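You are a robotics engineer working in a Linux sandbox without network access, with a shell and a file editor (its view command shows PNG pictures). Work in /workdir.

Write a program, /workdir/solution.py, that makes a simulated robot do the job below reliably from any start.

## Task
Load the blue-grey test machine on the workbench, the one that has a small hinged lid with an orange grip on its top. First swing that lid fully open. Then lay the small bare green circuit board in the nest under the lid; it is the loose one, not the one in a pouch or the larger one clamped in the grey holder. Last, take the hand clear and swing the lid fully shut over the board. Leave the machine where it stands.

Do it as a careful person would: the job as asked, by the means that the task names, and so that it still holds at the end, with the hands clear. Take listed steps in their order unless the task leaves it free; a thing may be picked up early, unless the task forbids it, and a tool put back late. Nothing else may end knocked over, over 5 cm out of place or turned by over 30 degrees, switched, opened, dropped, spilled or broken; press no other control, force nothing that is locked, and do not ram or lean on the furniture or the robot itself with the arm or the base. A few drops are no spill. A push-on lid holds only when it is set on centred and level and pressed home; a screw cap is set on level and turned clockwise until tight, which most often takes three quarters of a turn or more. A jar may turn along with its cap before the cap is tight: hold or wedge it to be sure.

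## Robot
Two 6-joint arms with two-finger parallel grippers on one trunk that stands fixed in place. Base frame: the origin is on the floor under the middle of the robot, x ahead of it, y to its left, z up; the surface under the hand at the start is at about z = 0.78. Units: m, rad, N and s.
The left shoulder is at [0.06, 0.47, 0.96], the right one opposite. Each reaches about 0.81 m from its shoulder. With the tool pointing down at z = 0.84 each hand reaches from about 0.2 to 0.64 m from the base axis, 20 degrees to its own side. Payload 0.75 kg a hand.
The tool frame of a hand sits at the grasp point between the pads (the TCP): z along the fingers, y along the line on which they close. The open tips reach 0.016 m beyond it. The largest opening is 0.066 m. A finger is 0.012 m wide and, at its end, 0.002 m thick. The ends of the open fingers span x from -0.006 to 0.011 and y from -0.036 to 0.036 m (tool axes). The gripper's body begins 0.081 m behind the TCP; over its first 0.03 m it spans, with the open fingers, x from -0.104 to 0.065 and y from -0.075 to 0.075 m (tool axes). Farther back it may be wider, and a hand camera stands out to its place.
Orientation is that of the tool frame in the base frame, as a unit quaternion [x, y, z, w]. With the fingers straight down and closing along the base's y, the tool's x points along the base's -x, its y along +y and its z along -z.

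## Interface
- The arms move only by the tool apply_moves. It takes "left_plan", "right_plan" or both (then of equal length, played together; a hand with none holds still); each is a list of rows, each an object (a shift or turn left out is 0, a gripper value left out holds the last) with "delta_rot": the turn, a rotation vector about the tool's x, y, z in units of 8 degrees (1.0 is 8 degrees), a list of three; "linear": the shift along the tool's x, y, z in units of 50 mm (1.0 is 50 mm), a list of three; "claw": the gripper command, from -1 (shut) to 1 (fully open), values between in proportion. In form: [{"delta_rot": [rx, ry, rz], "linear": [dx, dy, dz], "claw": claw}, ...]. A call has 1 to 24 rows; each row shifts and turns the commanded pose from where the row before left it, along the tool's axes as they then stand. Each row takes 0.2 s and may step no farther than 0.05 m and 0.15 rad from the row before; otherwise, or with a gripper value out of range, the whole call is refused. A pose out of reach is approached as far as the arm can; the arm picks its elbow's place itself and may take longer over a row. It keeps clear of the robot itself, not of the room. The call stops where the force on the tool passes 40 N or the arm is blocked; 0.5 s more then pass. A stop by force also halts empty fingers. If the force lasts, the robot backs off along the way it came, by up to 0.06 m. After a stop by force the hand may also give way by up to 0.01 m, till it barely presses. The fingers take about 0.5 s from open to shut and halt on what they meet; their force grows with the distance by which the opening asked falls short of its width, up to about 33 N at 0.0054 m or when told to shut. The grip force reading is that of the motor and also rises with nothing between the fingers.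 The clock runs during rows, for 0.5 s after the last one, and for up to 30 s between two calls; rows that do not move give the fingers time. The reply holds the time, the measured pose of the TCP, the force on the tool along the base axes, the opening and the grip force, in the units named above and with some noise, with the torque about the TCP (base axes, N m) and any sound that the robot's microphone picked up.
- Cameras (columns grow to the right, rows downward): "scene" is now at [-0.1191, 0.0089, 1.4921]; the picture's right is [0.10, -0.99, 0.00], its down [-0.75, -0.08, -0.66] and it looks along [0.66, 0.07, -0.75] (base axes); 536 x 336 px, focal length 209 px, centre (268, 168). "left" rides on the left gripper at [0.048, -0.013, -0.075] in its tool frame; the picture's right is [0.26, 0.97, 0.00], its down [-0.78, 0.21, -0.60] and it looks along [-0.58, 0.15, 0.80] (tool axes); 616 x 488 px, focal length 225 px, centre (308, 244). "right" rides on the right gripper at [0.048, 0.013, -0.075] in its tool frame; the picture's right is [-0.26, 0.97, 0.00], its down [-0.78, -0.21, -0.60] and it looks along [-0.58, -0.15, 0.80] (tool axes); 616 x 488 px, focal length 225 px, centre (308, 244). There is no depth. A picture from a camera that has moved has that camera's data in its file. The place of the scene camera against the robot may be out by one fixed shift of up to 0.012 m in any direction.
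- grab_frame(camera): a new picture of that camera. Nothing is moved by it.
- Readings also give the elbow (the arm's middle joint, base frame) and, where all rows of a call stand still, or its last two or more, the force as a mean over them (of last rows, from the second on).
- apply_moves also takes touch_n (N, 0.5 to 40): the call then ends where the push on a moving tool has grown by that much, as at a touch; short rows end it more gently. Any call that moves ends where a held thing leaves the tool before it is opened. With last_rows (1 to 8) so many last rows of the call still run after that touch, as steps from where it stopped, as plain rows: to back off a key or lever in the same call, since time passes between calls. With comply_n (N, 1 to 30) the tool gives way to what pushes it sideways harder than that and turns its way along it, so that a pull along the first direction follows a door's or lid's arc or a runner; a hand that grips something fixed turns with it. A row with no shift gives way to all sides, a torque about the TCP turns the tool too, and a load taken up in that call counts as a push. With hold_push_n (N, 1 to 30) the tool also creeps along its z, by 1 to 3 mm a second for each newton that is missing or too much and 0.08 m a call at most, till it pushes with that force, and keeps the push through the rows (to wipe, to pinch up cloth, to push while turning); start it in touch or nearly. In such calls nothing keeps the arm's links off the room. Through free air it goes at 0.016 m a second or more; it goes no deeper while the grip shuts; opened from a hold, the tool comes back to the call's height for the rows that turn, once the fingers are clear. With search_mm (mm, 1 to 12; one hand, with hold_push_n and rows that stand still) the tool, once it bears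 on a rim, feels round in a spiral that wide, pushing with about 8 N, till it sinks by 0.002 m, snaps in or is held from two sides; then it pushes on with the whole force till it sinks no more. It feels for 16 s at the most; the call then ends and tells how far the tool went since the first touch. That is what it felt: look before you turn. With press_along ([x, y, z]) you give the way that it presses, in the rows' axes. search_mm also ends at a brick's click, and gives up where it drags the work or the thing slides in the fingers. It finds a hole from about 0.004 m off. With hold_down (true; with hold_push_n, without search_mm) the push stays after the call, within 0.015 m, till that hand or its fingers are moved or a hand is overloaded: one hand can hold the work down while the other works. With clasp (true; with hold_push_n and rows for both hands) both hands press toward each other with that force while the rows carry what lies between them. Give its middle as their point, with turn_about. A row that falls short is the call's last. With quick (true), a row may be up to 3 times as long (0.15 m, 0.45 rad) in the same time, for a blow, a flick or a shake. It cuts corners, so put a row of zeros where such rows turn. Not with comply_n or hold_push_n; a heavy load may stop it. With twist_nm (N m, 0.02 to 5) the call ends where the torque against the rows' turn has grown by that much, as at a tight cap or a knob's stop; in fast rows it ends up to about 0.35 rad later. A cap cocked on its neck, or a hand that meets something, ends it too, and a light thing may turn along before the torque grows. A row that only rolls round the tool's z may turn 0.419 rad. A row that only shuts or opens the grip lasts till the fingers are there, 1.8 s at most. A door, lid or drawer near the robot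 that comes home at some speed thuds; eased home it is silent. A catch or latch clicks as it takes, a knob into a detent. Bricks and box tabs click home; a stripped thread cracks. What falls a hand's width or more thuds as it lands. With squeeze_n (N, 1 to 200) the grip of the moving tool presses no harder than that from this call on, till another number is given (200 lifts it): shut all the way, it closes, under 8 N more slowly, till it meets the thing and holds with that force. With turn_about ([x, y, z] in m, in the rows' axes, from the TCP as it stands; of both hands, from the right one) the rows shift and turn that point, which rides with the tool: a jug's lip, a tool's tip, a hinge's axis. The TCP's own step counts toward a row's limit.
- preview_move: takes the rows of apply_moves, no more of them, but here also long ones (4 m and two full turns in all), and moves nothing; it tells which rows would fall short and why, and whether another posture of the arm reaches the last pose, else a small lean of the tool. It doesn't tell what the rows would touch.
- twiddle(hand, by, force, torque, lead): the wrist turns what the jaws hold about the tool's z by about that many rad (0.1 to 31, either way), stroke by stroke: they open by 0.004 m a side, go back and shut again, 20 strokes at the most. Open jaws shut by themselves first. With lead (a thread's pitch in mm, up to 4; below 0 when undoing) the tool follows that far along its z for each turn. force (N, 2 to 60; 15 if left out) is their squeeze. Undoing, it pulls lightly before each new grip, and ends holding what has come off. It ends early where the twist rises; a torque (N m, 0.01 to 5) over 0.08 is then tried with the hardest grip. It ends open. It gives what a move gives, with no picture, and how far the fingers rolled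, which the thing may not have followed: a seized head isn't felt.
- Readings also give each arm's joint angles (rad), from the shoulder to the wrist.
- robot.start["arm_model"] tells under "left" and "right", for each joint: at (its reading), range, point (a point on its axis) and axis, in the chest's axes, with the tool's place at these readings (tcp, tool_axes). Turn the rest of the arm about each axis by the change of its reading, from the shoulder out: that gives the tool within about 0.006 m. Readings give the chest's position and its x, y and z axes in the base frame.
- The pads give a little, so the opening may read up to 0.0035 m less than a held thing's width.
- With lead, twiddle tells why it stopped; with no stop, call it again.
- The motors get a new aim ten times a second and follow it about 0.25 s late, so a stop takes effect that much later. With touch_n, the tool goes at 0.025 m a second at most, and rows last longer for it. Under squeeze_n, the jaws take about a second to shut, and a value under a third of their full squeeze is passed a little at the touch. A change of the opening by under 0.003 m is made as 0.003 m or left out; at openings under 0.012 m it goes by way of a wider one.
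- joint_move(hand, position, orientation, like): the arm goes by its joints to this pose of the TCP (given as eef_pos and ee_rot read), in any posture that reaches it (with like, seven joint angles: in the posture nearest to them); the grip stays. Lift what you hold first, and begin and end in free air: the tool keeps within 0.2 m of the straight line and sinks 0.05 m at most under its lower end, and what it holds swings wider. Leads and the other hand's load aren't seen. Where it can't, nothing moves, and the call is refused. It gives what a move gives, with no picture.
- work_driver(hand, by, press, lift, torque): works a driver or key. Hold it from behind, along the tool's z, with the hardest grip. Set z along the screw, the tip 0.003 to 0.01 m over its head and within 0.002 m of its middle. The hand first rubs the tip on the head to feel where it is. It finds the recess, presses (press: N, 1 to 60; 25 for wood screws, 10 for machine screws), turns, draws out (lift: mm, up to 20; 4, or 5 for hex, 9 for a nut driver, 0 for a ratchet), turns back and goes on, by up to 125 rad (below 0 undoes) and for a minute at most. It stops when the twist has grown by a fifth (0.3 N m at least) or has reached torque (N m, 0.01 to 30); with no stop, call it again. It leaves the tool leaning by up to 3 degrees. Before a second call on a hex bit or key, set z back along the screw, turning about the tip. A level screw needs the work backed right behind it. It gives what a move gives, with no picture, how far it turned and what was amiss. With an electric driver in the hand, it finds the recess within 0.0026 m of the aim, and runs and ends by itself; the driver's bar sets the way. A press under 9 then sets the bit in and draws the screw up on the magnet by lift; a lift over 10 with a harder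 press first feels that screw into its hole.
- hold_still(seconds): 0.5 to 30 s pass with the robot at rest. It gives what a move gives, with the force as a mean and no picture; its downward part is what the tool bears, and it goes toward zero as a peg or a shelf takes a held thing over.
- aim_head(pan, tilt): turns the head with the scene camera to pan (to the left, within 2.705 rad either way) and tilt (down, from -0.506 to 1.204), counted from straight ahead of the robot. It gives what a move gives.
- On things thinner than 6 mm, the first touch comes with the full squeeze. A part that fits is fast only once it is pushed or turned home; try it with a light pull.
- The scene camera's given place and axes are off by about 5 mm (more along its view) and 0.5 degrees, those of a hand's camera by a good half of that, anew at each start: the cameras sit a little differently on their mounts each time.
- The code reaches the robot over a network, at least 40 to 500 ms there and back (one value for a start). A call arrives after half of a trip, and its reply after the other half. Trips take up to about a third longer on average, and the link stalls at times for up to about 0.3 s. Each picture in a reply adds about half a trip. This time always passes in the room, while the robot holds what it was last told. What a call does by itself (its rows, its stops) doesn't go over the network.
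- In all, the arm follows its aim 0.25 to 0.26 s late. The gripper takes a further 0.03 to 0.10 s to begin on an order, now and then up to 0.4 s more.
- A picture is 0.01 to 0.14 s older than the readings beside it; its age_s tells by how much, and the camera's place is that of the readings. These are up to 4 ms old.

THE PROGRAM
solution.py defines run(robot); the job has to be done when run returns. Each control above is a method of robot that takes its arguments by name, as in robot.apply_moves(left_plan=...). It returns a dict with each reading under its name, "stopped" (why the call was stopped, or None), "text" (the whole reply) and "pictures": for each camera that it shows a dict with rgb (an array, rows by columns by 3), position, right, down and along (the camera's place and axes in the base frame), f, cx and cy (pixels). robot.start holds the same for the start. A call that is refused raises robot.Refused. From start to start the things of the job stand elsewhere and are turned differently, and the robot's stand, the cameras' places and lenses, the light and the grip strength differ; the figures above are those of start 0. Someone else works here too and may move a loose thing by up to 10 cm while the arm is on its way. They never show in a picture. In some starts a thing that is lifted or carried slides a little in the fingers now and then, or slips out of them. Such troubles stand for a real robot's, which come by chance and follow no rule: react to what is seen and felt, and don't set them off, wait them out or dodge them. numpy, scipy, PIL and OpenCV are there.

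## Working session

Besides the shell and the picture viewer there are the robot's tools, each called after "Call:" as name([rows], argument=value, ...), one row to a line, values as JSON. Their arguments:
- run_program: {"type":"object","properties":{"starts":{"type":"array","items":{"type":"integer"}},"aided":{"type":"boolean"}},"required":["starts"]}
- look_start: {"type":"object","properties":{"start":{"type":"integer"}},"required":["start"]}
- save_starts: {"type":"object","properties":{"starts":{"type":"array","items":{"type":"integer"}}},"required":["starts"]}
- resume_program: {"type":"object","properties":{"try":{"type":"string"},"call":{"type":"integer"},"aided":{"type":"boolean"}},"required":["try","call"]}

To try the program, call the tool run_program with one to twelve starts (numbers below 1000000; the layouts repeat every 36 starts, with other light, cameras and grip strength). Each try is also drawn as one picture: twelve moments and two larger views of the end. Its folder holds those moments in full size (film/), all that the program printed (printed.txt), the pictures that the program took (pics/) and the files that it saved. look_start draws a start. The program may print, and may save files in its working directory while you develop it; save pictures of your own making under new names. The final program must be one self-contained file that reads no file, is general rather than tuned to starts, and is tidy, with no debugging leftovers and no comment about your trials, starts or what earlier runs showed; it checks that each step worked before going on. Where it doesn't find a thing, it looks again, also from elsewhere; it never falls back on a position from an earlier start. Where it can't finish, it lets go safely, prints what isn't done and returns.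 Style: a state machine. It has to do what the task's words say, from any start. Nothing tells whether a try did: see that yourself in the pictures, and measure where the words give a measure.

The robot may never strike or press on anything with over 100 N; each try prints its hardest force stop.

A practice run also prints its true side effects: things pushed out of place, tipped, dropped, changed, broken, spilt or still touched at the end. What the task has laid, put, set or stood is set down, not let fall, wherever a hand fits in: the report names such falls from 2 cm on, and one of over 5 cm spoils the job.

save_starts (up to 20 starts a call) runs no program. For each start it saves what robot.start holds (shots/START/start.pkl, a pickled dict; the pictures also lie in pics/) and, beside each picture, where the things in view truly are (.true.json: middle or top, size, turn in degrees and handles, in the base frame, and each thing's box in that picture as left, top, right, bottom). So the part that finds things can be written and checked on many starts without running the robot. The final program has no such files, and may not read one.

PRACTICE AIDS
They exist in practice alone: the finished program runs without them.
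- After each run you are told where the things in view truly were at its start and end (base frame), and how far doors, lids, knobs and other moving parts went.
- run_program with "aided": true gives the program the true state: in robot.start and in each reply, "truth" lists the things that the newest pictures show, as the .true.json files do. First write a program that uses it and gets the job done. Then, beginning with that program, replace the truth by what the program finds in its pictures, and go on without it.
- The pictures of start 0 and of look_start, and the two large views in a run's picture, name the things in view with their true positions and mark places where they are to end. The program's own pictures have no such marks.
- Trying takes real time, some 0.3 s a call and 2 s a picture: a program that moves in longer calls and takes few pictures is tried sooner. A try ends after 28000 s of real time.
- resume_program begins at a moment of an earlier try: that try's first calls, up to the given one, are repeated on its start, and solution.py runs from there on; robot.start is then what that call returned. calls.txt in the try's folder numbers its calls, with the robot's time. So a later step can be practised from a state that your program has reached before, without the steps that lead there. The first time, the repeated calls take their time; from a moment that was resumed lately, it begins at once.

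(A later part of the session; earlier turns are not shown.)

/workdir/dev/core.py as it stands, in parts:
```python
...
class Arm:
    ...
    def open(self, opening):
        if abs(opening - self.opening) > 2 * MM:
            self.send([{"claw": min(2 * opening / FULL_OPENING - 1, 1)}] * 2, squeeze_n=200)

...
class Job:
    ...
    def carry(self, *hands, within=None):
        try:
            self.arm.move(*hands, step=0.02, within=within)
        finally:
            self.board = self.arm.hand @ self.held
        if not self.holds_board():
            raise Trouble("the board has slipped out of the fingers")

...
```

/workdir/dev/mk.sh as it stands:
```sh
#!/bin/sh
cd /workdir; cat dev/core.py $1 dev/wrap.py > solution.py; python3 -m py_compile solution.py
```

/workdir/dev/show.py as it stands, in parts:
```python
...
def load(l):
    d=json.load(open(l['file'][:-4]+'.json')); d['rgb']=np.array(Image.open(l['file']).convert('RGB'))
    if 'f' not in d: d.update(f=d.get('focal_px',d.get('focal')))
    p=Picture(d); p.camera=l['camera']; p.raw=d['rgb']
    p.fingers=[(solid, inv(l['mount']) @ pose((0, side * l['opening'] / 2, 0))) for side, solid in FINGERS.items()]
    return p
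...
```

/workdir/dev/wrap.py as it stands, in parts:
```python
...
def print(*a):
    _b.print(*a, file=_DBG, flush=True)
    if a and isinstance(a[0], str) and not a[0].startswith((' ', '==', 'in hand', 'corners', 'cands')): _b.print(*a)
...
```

```bash
cd /workdir; ls runs/015_start16 runs/015_start16/film; ls runs; cat runs/015_start16/printed.txt; awk '/== PASS_BOARD/{p=1} p{print}' runs/015_start16/debug.txt | grep -v "sight\|mount" | cut -c1-200 | head -75
```

```text
runs/015_start16:
calls.txt
debug.txt
film
film.png
log.pkl
pics
printed.txt
solution.py

runs/015_start16/film:
00_0s.png
01_22s.png
02_48s.png
03_69s.png
04_95s.png
05_124s.png
06_155s.png
07_195s.png
08_244s.png
09_289s.png
10_359s.png
11_422s.png
003_start3
004_start0
005_start8
006_start8
007_start7
008_start7
009_start7
010_start7
011_start0
011_start12
011_start15
011_start17
011_start18
011_start5
012_start0
012_start5
013_start0
013_start16
013_start21
013_start24
013_start31
013_start5
014_start16
015_start1
015_start14
015_start16
015_start19
015_start2
015_start21
015_start30
015_start4
PASS_BOARD: the right arm was stopped: stopped in row 8 (right hand): the held thing left the tool; the commanded pose is now the measured one
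LAY_BOARD: the left arm was stopped: stopped in row 6 (left hand): the held thing left the tool; the commanded pose is now the measured one
PICK_BOARD: the board is not where it was
PICK_BOARD: the board is not where it was
PICK_BOARD: the board is not where it was
PICK_BOARD: the board is not where it was
PICK_BOARD: the left arm was stopped: stopped in row 2 (left hand): the held thing left the tool; the commanded pose is now the measured one
PICK_BOARD: the board is not where it was
PICK_BOARD: the board is not where it was
PICK_BOARD: the board is not where it was
Not done: lay the board in the nest; shut the lid.
== PASS_BOARD call 36 t 85.2
      text: ['stopped in row 8 (right hand): the held thing left the tool; the commanded pose is now the measured one']
PASS_BOARD: the right arm was stopped: stopped in row 8 (right hand): the held thing left the tool; the commanded pose is now the measured one
   [39 t90.9] right -> [ 306.3 -115.8  839.4] miss [ 0.9  0.3 -0.2 -0.1 -0.3  0.1] w 30.0 F [-0.9, -1.9, -9.5]
== FIND_BOARD call 39 t 90.9
   [40 t93.6] right -> [ 306. -116.  950.] miss [-1.  -1.7  0.5  0.2  0.   0.1] w 30.0 F [-0.8, -0.1, -9.1]
      TRUE board [0.306, -0.14, 0.785] yaw 249.0 tilt 0 lid 95.0
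   in_nest False [-102.8 -192.2  -37.     0.     0.    68.7]
== PICK_BOARD call 42 t 95.0
   [43 t103.4] right -> [ 305.6 -136.3  860. ] miss [ 0.2 -0.5  0.8  0.3 -0.3 -0.3] w 66.0 F [0.9, 3.0, 6.7]
      TRUE board [0.306, -0.14, 0.785] yaw 249.0 tilt 0 lid 95.0
   [46 t108.9] right -> [ 305.2 -137.6  798. ] miss [ 0.2 -0.9  0.4  0.1 -0.  -0.1] w 38.0 F [1.1, 4.5, 5.8]
      TRUE board [0.306, -0.14, 0.785] yaw 249.0 tilt 0 lid 95.0
   [48 t112.0] right -> [ 305.  -138.3  792. ] miss [-0.1  0.1 -0.6 -0.2  0.1 -0. ] w 38.0 F [1.7, 4.3, 6.4]
   [49 t113.5] right -> [ 305.  -138.3  778.5] miss [ 0.2  1.   1.3 -0.1  0.2  0. ] w 38.0 F [0.9, 1.6, 11.0]
   [50 t114.8] right -> [ 305.  -138.3  775.5] miss [ 0.6  1.   4.2 -0.1  0.1  0. ] w 38.4 F [2.4, 5.2, 20.1]
   SET DOWN at -0.3
   [51] right shut 14: w 21.2 force 12.4
   [52 t120.1] right -> [ 305.  -138.3  802. ] miss [-1.3 -0.4 -1.5  0.1 -0.1  0. ] w 21.2 F [-2.5, -1.3, -10.7]
== PASS_BOARD call 52 t 120.1
   [53 t123.6] right -> [307.1  33.9 800.5] miss [ 1.8 -1.9 -1.1 -0.3 -0.1  0.5] w 21.2 F [-11.6, -24.8, 1.5]
   [54 t124.7] right -> [307.1  33.9 802. ] miss [ 0.   1.7  2.7 -0.1 -0.2 -0.5] w 21.2 F [3.2, 6.5, -3.9]
   [55 t125.8] right -> [307.1  33.9 802. ] miss [-0.  -0.3 -3.2 -0.   0.1  0.1] w 21.2 F [12.7, 25.7, -4.1]
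   put held [   0.    0.    0.   -0. -180.    0.] last fit [ 0.1 -0.5 -0.6 -0.  -0.1  2.1] 0.99
   [56 t126.8] right -> [307.1  33.9 792. ] miss [-0.8 -3.6 -5.  -1.   0.1  0. ] w 21.2 F [-6.7, -14.1, 3.0]
   [57 t127.9] right -> [307.1  33.9 792. ] miss [ 1.9  2.8  0.6  0.2 -0.4  0.1] w 21.2 F [-2.1, -6.0, -4.4]
   [58 t128.9] right -> [307.1  33.9 792. ] miss [ 1.9  2.4 -0.9  0.4 -0.   0.1] w 21.2 F [13.0, 28.4, -5.5]
   [59 t130.4] right -> [307.1  33.9 778.5] miss [ 1.7  0.6  0.8  0.1 -0.  -0.3] w 21.2 F [3.1, 3.7, 8.6]
   [60 t131.5] right -> [307.1  33.9 775.5] miss [ 1.9  0.8  3.8  0.2 -0.1 -0.3] w 21.2 F [9.6, 17.1, 13.0]
   SET DOWN at -0.7
   [62 t134.6] right -> [308.7  36.6 814.5] miss [-1.  -1.3 -1.2 -0.2  0.1  0.1] w 32.4 F [-0.9, -3.1, -9.2]
== PICK_BOARD call 62 t 134.6
   [63 t138.7] right -> [ 269.9 -329.1 1000. ] miss [-3.6  0.   4.5  1.2 -0.7 -0.4] w 32.4 F [12.3, 8.6, 2.7]
   [65 t143.6] left -> [277.1  34.2 856.1] miss [ 2.3 -0.   0.5 -0.  -0.1  0.5] w 65.6 F [1.0, -3.1, 5.7]
      TRUE board [0.307, 0.032, 0.785] yaw 179.0 tilt 0 lid 95.0
   [68 t148.8] left -> [299.8  36.  798.6] miss [ 1.6  0.9 -0.6 -0.2  0.1  0.3] w 37.6 F [0.2, -5.0, 5.9]
      TRUE board [0.307, 0.032, 0.785] yaw 179.0 tilt 0 lid 95.0
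   [70 t152.0] left -> [303.   36.  793.1] miss [ 2.4 -1.4  0.3 -0.2 -0.1 -0.2] w 37.6 F [-5.7, 15.8, 3.3]
   [71 t153.1] left -> [303.   36.  793.1] miss [ 1.2  2.5 -1.4  0.7  0.1  0.3] w 37.6 F [5.8, -12.2, -3.7]
   [72 t154.2] left -> [303.   36.  793.1] miss [-0.5  2.6 -2.5  0.5 -0.   0.3] w 37.6 F [5.1, -11.0, -2.4]
   [73 t155.5] left -> [307.5  35.9 780.4] miss [ 1.6 -1.2  0.9 -0.3  0.1  0.4] w 37.6 F [-6.3, 15.4, 5.5]
   [74 t156.5] left -> [307.5  35.9 777.4] miss [ 2.  -2.5  4.  -0.5 -0.1  0. ] w 38.0 F [2.7, -8.1, 10.5]
   SET DOWN at -0.5
   [75] left shut 14: w 21.2 force 12.0
   [76 t161.0] left -> [307.5  35.9 803.9] miss [-1.3  0.5 -4.9  0.7 -0.  -0.5] w 21.2 F [-1.0, 3.1, -9.5]
   [77 t162.1] left -> [307.5  35.9 803.9] miss [-0.4  1.6 -3.7  0.5 -0.   0.3] w 21.2 F [7.8, -17.8, -6.1]
   [78 t163.1] left -> [307.5  35.9 803.9] miss [ 0.7  1.6 -2.1  0.2 -0.   0.4] w 21.2 F [5.3, -16.2, -5.7]
== LAY_BOARD call 78 t 163.1
   [79 t164.4] left -> [307.3  55.9 801.8] miss [ 0.3 -1.7  1.4 -0.2  0.1 -0.1] w 21.2 F [6.0, -17.7, -5.8]
   [80 t165.7] left -> [307.3  55.9 840.9] miss [ 2.3  0.6  0.5 -0.1 -0.   0.2] w 21.2 F [-0.5, 3.7, -9.8]
      text: ['stopped in row 6 (left hand): the held thing left the tool; the commanded pose is now the measured one']
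LAY_BOARD: the left arm was stopped: stopped in row 6 (left hand): the held thing left the tool; the commanded pose is now the measured one
   [83 t171.1] left -> [380.3  53.8 878.2] miss [-1.8 -2.8  4.1 -0.5  0.  -0.3] w 30.0 F [-0.7, 2.2, -8.5]
== FIND_BOARD call 83 t 171.1
   [84 t172.8] left -> [394.9  53.7 950. ] miss [-2.3 -2.8  4.6 -0.4 -0.3 -0.4] w 30.0 F [-18.8, 22.7, -7.7]
      TRUE board [0.316, 0.029, 0.783] yaw -43.0 tilt 150 lid 95.0
   [87 t183.5] left -> [ 269.9  328.9 1000. ] miss [-1.6 -0.6  5.1 -1.2 -0.9 -0.2] w 66.0 F [10.4, -8.3, 2.7]
      TRUE board [0.316, 0.029, 0.783] yaw -43.0 tilt 150 lid 95.0
   [89 t189.3] left -> [318.  34. 950.] miss [-1.   1.   0.   0.2 -0.2 -0.2] w 66.0 F [-12.5, 21.9, -6.3]
      TRUE board [0.316, 0.029, 0.783] yaw -43.0 tilt 150 lid 95.0
   in_nest False [-93.3 -24.1 -37.    0.    0.  -43.2]
== PICK_BOARD call 90 t 189.3
   [91 t195.1] left -> [304.7  43.3 859.3] miss [ 0.6 -0.3  0.7 -0.4 -0.2  0.4] w 66.0 F [10.7, -18.1, -2.7]
      TRUE board [0.316, 0.029, 0.783] yaw -43.0 tilt 150 lid 95.0
PICK_BOARD: the board is not where it was
   [93 t197.9] left -> [298.   51.3 897.8] miss [-0.3  0.9  0.7 -0.3 -0.3 -0. ] w 66.0 F [0.4, -0.7, -8.6]
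== FIND_BOARD call 93 t 197.9
   [94 t200.1] left -> [316.7  31.7 950. ] miss [-3.6 -0.6  3.7 -0.3  0.  -0.6] w 66.0 F [-13.8, 21.5, -6.2]
      TRUE board [0.316, 0.029, 0.783] yaw -43.0 tilt 150 lid 95.0
   in_nest False [-93.2 -23.8 -37.    0.    0.  -43.2]
== PICK_BOARD call 95 t 200.1
   [96 t206.1] left -> [304.8  43.5 859.3] miss [ 0.2 -0.6  0.3  0.1  0.1  0. ] w 66.0 F [9.8, -17.5, -2.1]
      TRUE board [0.316, 0.029, 0.783] yaw -43.0 tilt 150 lid 95.0
PICK_BOARD: the board is not where it was
   [98 t208.9] left -> [299.3  49.1 897.1] miss [-0.5  0.3  0.9  0.2  0.2 -0. ] w 66.0 F [2.7, -1.8, -7.5]
```

```bash
cd /workdir; grep -H "left the tool\|slipped" runs/*/printed.txt | cut -c1-170; for r in 013_start16 013_start0 011_start15 012_start0; do echo "## $r"; awk '/== PASS_BOARD/{p=1} p{print}' runs/$r/debug.txt | grep -v "sight\|mount" | cut -c1-160 | head -12; done
```

```text
runs/007_start7/printed.txt:lift left t 12.9 tgt [0.3793 0.052  0.8913] err [ -7.1   0.8 -14.4] rot [0.6 0.4 0. ] F [-1.1, 3.4, -0.7] w 0.0297 6.0 stopped in row 4 (left 
runs/007_start7/printed.txt:lift left t 14.9 tgt [0.4068 0.052  0.9171] err [-26.    2.1 -39.2] rot [ 1.6  1.  -0.2] F [1.4, -2.6, 0.5] w 0.0132 0.1 stopped in row 6 (lef
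runs/011_start0/printed.txt:PASS_BOARD: the right arm was stopped: stopped in row 13 (right hand): the held thing left the tool; the commanded pose is now the measured on
runs/011_start15/printed.txt:PASS_BOARD: the right arm was stopped: stopped in row 23 (right hand): the held thing left the tool; the commanded pose is now the measured o
runs/013_start0/printed.txt:PASS_BOARD: the right arm was stopped: stopped in row 16 (right hand): the held thing left the tool; the commanded pose is now the measured on
runs/013_start16/printed.txt:PASS_BOARD: the right arm was stopped: stopped in row 7 (right hand): the held thing left the tool; the commanded pose is now the measured on
runs/013_start16/printed.txt:SHUT_LID: the left arm was stopped: stopped in row 16 (left hand): the held thing left the tool; the commanded pose is now the measured one
runs/013_start24/printed.txt:SHUT_LID: the left arm was stopped: stopped in row 7 (left hand): the held thing left the tool; the commanded pose is now the measured one
runs/013_start31/printed.txt:SHUT_LID: the left arm was stopped: stopped in row 9 (left hand): the held thing left the tool; the commanded pose is now the measured one
runs/015_start16/printed.txt:PASS_BOARD: the right arm was stopped: stopped in row 8 (right hand): the held thing left the tool; the commanded pose is now the measured on
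runs/015_start16/printed.txt:LAY_BOARD: the left arm was stopped: stopped in row 6 (left hand): the held thing left the tool; the commanded pose is now the measured one
runs/015_start16/printed.txt:PICK_BOARD: the left arm was stopped: stopped in row 2 (left hand): the held thing left the tool; the commanded pose is now the measured one
runs/015_start19/printed.txt:SHUT_LID: the left arm was stopped: stopped in row 3 (left hand): the held thing left the tool; the commanded pose is now the measured one
## 013_start16
== PASS_BOARD call 36 t 82.7
      text: ['stopped in row 7 (right hand): the held thing left the tool; the commanded pose is now the measured one']
PASS_BOARD: the right arm was stopped: stopped in row 7 (right hand): the held thing left the tool; the commanded pose is now the measured one
   [39 t88.2] right -> [ 304.7 -120.3  840.2] miss [-0.2 -0.4 -0.3 -0.3 -0.4  0.1] w 30.0 F [-1.3, -1.5, -9.4]
== FIND_BOARD call 39 t 88.2
   [40 t90.9] right -> [ 304.6 -120.8  950. ] miss [-0.1 -0.8 -0.  -0.  -0.1  0.1] w 30.0 F [-1.3, -0.7, -9.7]
      TRUE board [0.306, -0.147, 0.785] yaw 252.0 tilt 0 lid 95.0
   in_nest False [-102.9 -199.8  -37.     0.     0.    72. ]
== PICK_BOARD call 42 t 92.3
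   [43 t100.3] right -> [ 304.3 -143.7  860. ] miss [-0.3  0.1  0.6  0.1  0.1 -0.6] w 66.0 F [1.6, 3.1, 6.6]
      TRUE board [0.306, -0.147, 0.785] yaw 252.0 tilt 0 lid 95.0
   [46 t105.1] right -> [ 304.3 -144.6  798. ] miss [ 0.3 -0.7  0.7  0.5 -0.3 -0.1] w 38.0 F [2.0, 3.9, 5.9]
## 013_start0
== PASS_BOARD call 46 t 89.1
      text: ['stopped in row 16 (right hand): the held thing left the tool; the commanded pose is now the measured one']
PASS_BOARD: the right arm was stopped: stopped in row 16 (right hand): the held thing left the tool; the commanded pose is now the measured one
   [49 t96.0] right -> [ 311.2 -200.1  838.5] miss [ 0.1  0.3 -0.4  0.  -0.1  0. ] w 30.1 F [-0.8, -1.8, -9.7]
== FIND_BOARD call 49 t 96.0
   [50 t97.8] right -> [ 310.8 -200.1  950. ] miss [-2.2 -0.1  2.   0.1 -0.3  0. ] w 30.1 F [-0.6, 0.6, -8.2]
      TRUE board [0.301, -0.232, 0.785] yaw 200.0 tilt 0 lid 94.9
   in_nest False [-106.5 -239.6  -37.     0.     0.    20.8]
== PICK_BOARD call 52 t 99.1
   [53 t105.6] right -> [ 305.6 -235.6  860. ] miss [-0.9  0.1  0.6  0.1  0.  -0.7] w 66.0 F [0.3, 2.8, 5.9]
      TRUE board [0.301, -0.232, 0.785] yaw 200.0 tilt 0 lid 94.9
   [56 t109.6] right -> [ 307.1 -236.2  798. ] miss [ 1.3 -1.   1.1 -0.3 -0.2 -0.1] w 38.1 F [2.2, 2.4, 7.1]
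## 011_start15
== PASS_BOARD call 39 t 68.0
      text: ['stopped in row 23 (right hand): the held thing left the tool; the commanded pose is now the measured one']
PASS_BOARD: the right arm was stopped: stopped in row 23 (right hand): the held thing left the tool; the commanded pose is now the measured one
   [42 t76.1] right -> [352.  -71.7 836.6] miss [-0.4 -3.  -3.2 -0.4 -0.2  0.1] w 30.0 F [-1.3, -1.6, -9.2]
== FIND_BOARD call 42 t 76.1
   [43 t78.0] right -> [351.  -72.1 930. ] miss [ 0.6 -2.3 -1.2 -0.4  0.  -0. ] w 30.0 F [0.6, 1.0, -8.7]
      TRUE board [0.358, -0.078, 0.785] yaw 228.0 tilt 0 lid 95.0
== PICK_BOARD call 45 t 79.2
   [46 t84.6] right -> [ 269.9 -329.  1000. ] miss [-4.3 -2.8  1.2  0.5 -0.4 -0.2] w 66.0 F [10.3, 9.0, 2.4]
   [47 t88.4] left -> [326.8 -67.  856.1] miss [ 1.1  0.1  0.8  0.1 -0.2 -0.1] w 65.7 F [0.7, -3.4, 4.7]
      TRUE board [0.358, -0.078, 0.785] yaw 228.0 tilt 0 lid 95.0
   [50 t91.9] left -> [345.3 -79.5 798.7] miss [-1.2 -0.5 -2.7 -0.1 -0.2 -0.1] w 59.7 F [-9.5, 16.8, 3.8]
## 012_start0
```

```bash
cd /workdir; cat runs/015_start16/calls.txt | sed -n 34,42p | cut -c1-600; cat runs/015_start16/calls.txt | sed -n 78,84p | cut -c1-900; ls runs/015_start16/pics | head -50
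```

```text
34 78.5 s apply_moves
35 84.0 s apply_moves
36 85.2 s apply_moves
37 88.2 s apply_moves
38 89.7 s apply_moves
39 90.9 s apply_moves
40 93.6 s apply_moves
41 95.0 s apply_moves
42 95.3 s grab_frame
78 163.1 s apply_moves
79 164.4 s apply_moves
80 165.7 s apply_moves
81 168.4 s apply_moves
82 169.8 s apply_moves
83 171.1 s apply_moves
84 172.8 s apply_moves
000_left.json
000_left.png
000_right.json
000_right.png
000_scene.json
000_scene.png
005_scene.json
005_scene.png
008_left.json
008_left.png
010_left.json
010_left.png
013_left.json
013_left.png
026_left.json
026_left.png
029_scene.json
029_scene.png
032_right.json
032_right.png
034_right.json
034_right.png
037_right.json
037_right.png
040_right.json
040_right.png
055_right.json
055_right.png
058_right.json
058_right.png
062_right.json
062_right.png
085_left.json
085_left.png
089_left.json
089_left.png
109_left.json
109_left.png
111_scene.json
111_scene.png
113_left.json
113_left.png
116_left.json
116_left.png
119_left.json
119_left.png
122_left.json
122_left.png
125_left.json
125_left.png
```

```bash
cd /workdir; ls runs/015_start16/pics | grep png | tr '\n' ' '; python3 - <<'E'
import cv2,glob,numpy as np
fs=['089_left','040_right','113_left','116_left']
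fs=[f for f in sorted(glob.glob('runs/015_start16/pics/*left.png'))]
print(len(fs))
ims=[cv2.imread(f) for f in fs[5:21]]
for im,f in zip(ims,fs[5:21]): cv2.putText(im,f[-12:],(5,20),0,0.7,(0,0,255),2)
ims=[cv2.resize(i,None,fx=0.6,fy=0.6,interpolation=cv2.INTER_AREA) for i in ims]
cv2.imwrite('v/a.png',np.vstack([np.hstack(ims[i:i+4]) for i in range(0,16,4)]))
E
```

```text
000_left.png 000_right.png 000_scene.png 005_scene.png 008_left.png 010_left.png 013_left.png 026_left.png 029_scene.png 032_right.png 034_right.png 037_right.png 040_right.png 055_right.png 058_right.png 062_right.png 085_left.png 089_left.png 109_left.png 111_scene.png 113_left.png 116_left.png 119_left.png 122_left.png 125_left.png 131_right.png 136_left.png 140_right.png 144_left.png 147_left.png 150_left.png 172_left.png 175_left.png 186_left.png 191_right.png 194_right.png 196_scene.png 198_left.png 203_right.png 206_right.png 208_scene.png 210_left.png 215_right.png 218_right.png 220_scene.png 222_left.png 23
```

View /workdir/v/a.png

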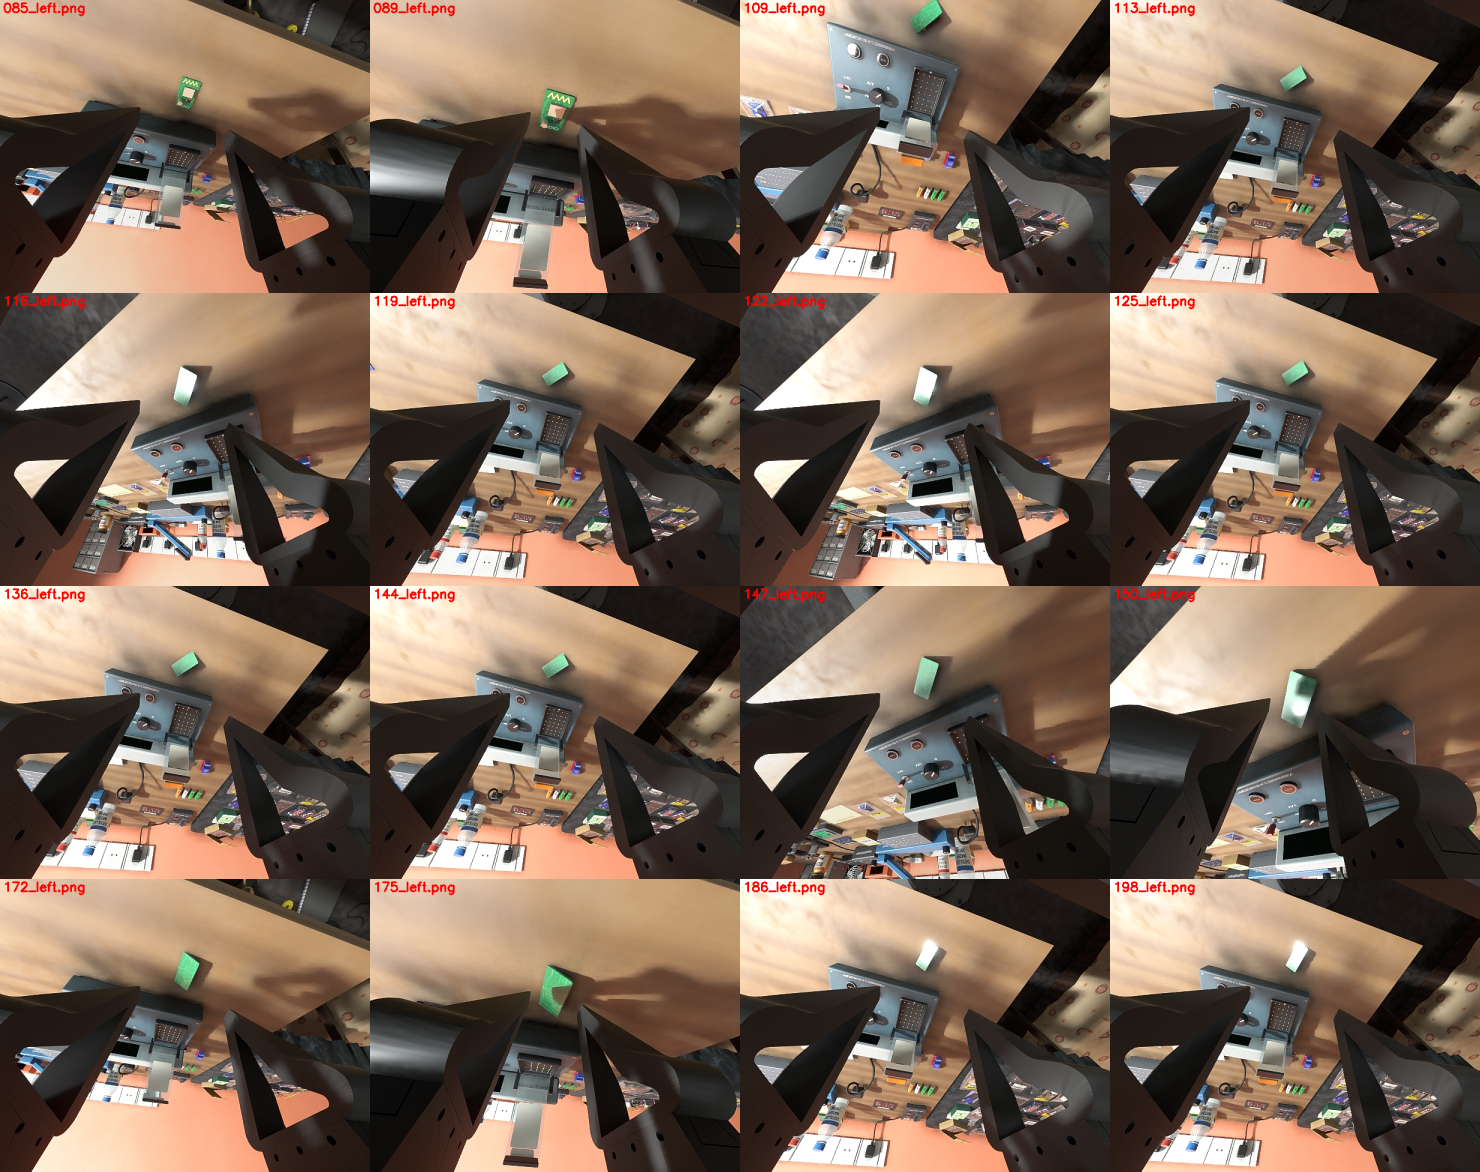

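```bash
cd /workdir; python3 - <<'E'
import cv2,glob,numpy as np
def crop(f,x,y,r=55):
    im=cv2.imread('runs/015_start16/pics/'+f+'.png'); return cv2.resize(im[y-r:y+r,x-r:x+r],None,fx=4,fy=4,interpolation=cv2.INTER_CUBIC)
a=[crop('089_left',313,183),crop('040_right',300,185),crop('062_right',300,185)]
b=[crop('175_left',310,185),crop('150_left',313,185),crop('147_left',310,152)]
cv2.imwrite('v/a.png',np.vstack([np.hstack(a),np.hstack(b)]))
E
python3 - <<'E'
import json,glob
f=sorted(glob.glob('/workdir/shots/*/pics/*.true.json'))[0]
d=json.load(open(f)); t=d['things'] if isinstance(d,dict) else d
for x in t:
    if 'radio' in x['name'] or 'tester' in x['name']: print(x)
E
```

```text
{'name': 'tester lid', 'centre': [0.399, 0.002, 0.84], 'handles': [[0.372, 0.002, 0.85]], 'moves': 'turns', 'axis': [0.0, 1.0, 0.0], 'pivot': [0.449, 0.002, 0.84], 'now': -0.0, 'shut_open': [0.0, 95.0], 'box': [212, 127, 260, 210]}
{'name': 'radio module', 'centre': [0.413, -0.278, 0.785], 'size': [0.022, 0.042, 0.01], 'yaw': 110.0, 'tilt': 0, 'foot_top_z': [0.78, 0.79], 'box': [0, 78, 12, 98]}
{'name': 'tester nest', 'top': [0.408, 0.002, 0.817], 'size': [0.044, 0.064], 'yaw': -90.0}
{'name': 'tester pressure plate', 'centre': [0.408, 0.002, 0.826], 'moves': 'slides', 'axis': [0.0, 0.0, 1.0], 'now': -0.0, 'shut_open': [0.0, 0.012], 'box': [221, 144, 253, 190]}
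{'name': 'module tester', 'centre': [0.43, -0.05, 0.818], 'size': [0.19, 0.15, 0.076], 'yaw': -90.0, 'tilt': 0, 'foot_top_z': [0.78, 0.856], 'box': [97, 63, 284, 254]}
{'name': 'tester power switch', 'centre': [0.428, -0.122, 0.828], 'handles': [[0.427, -0.122, 0.831]], 'moves': 'turns', 'axis': [0.0, 1.0, 0.0], 'pivot': [0.434, -0.122, 0.815], 'now': -0.0, 'shut_open': [0.0, 50.0], 'box': [108, 143, 128, 153]}
```

View /workdir/v/a.png

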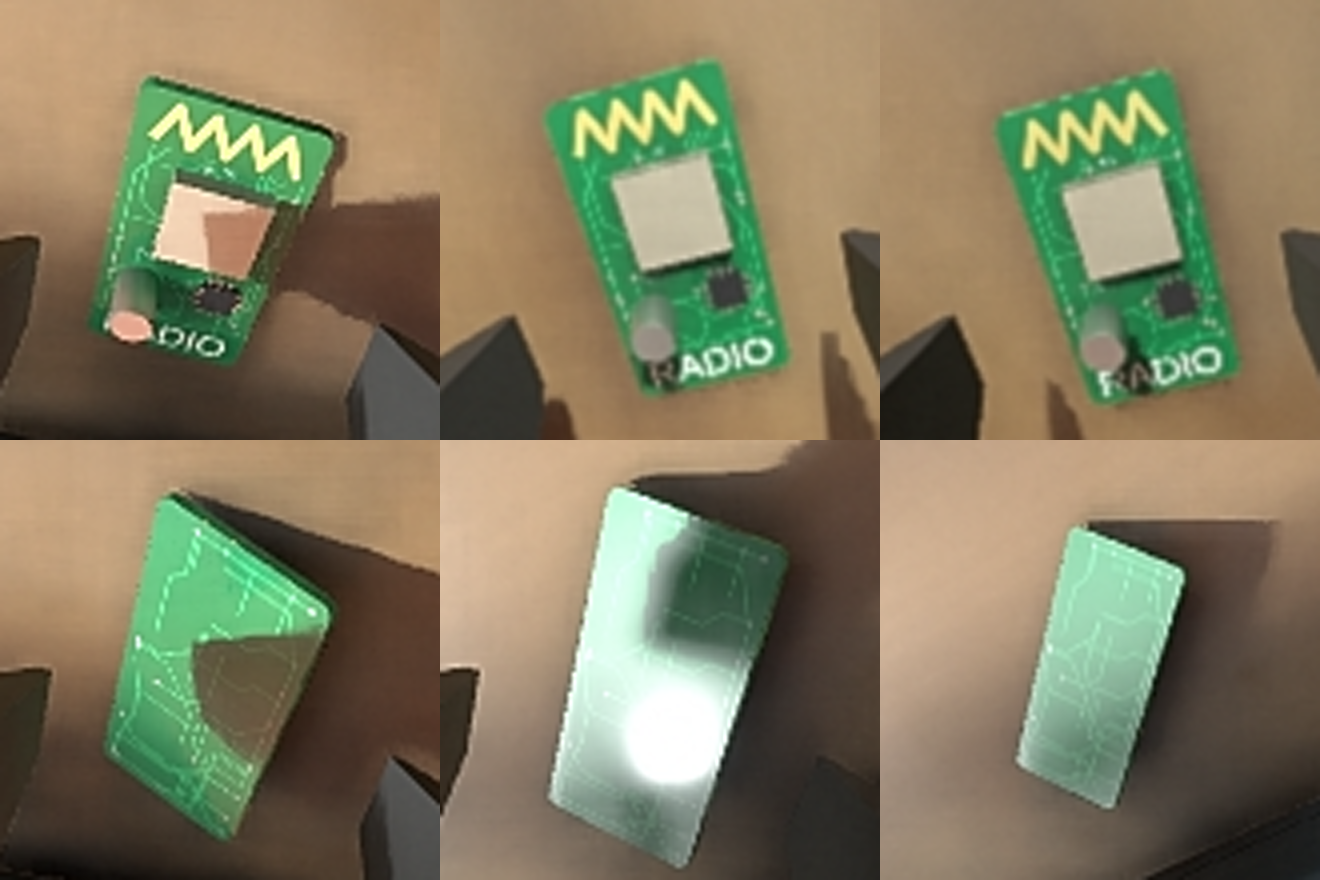

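```bash
cd /workdir
cp dev/core.py dev/core_v3.py; sh dev/mk.sh
```

```text
(no output)
```

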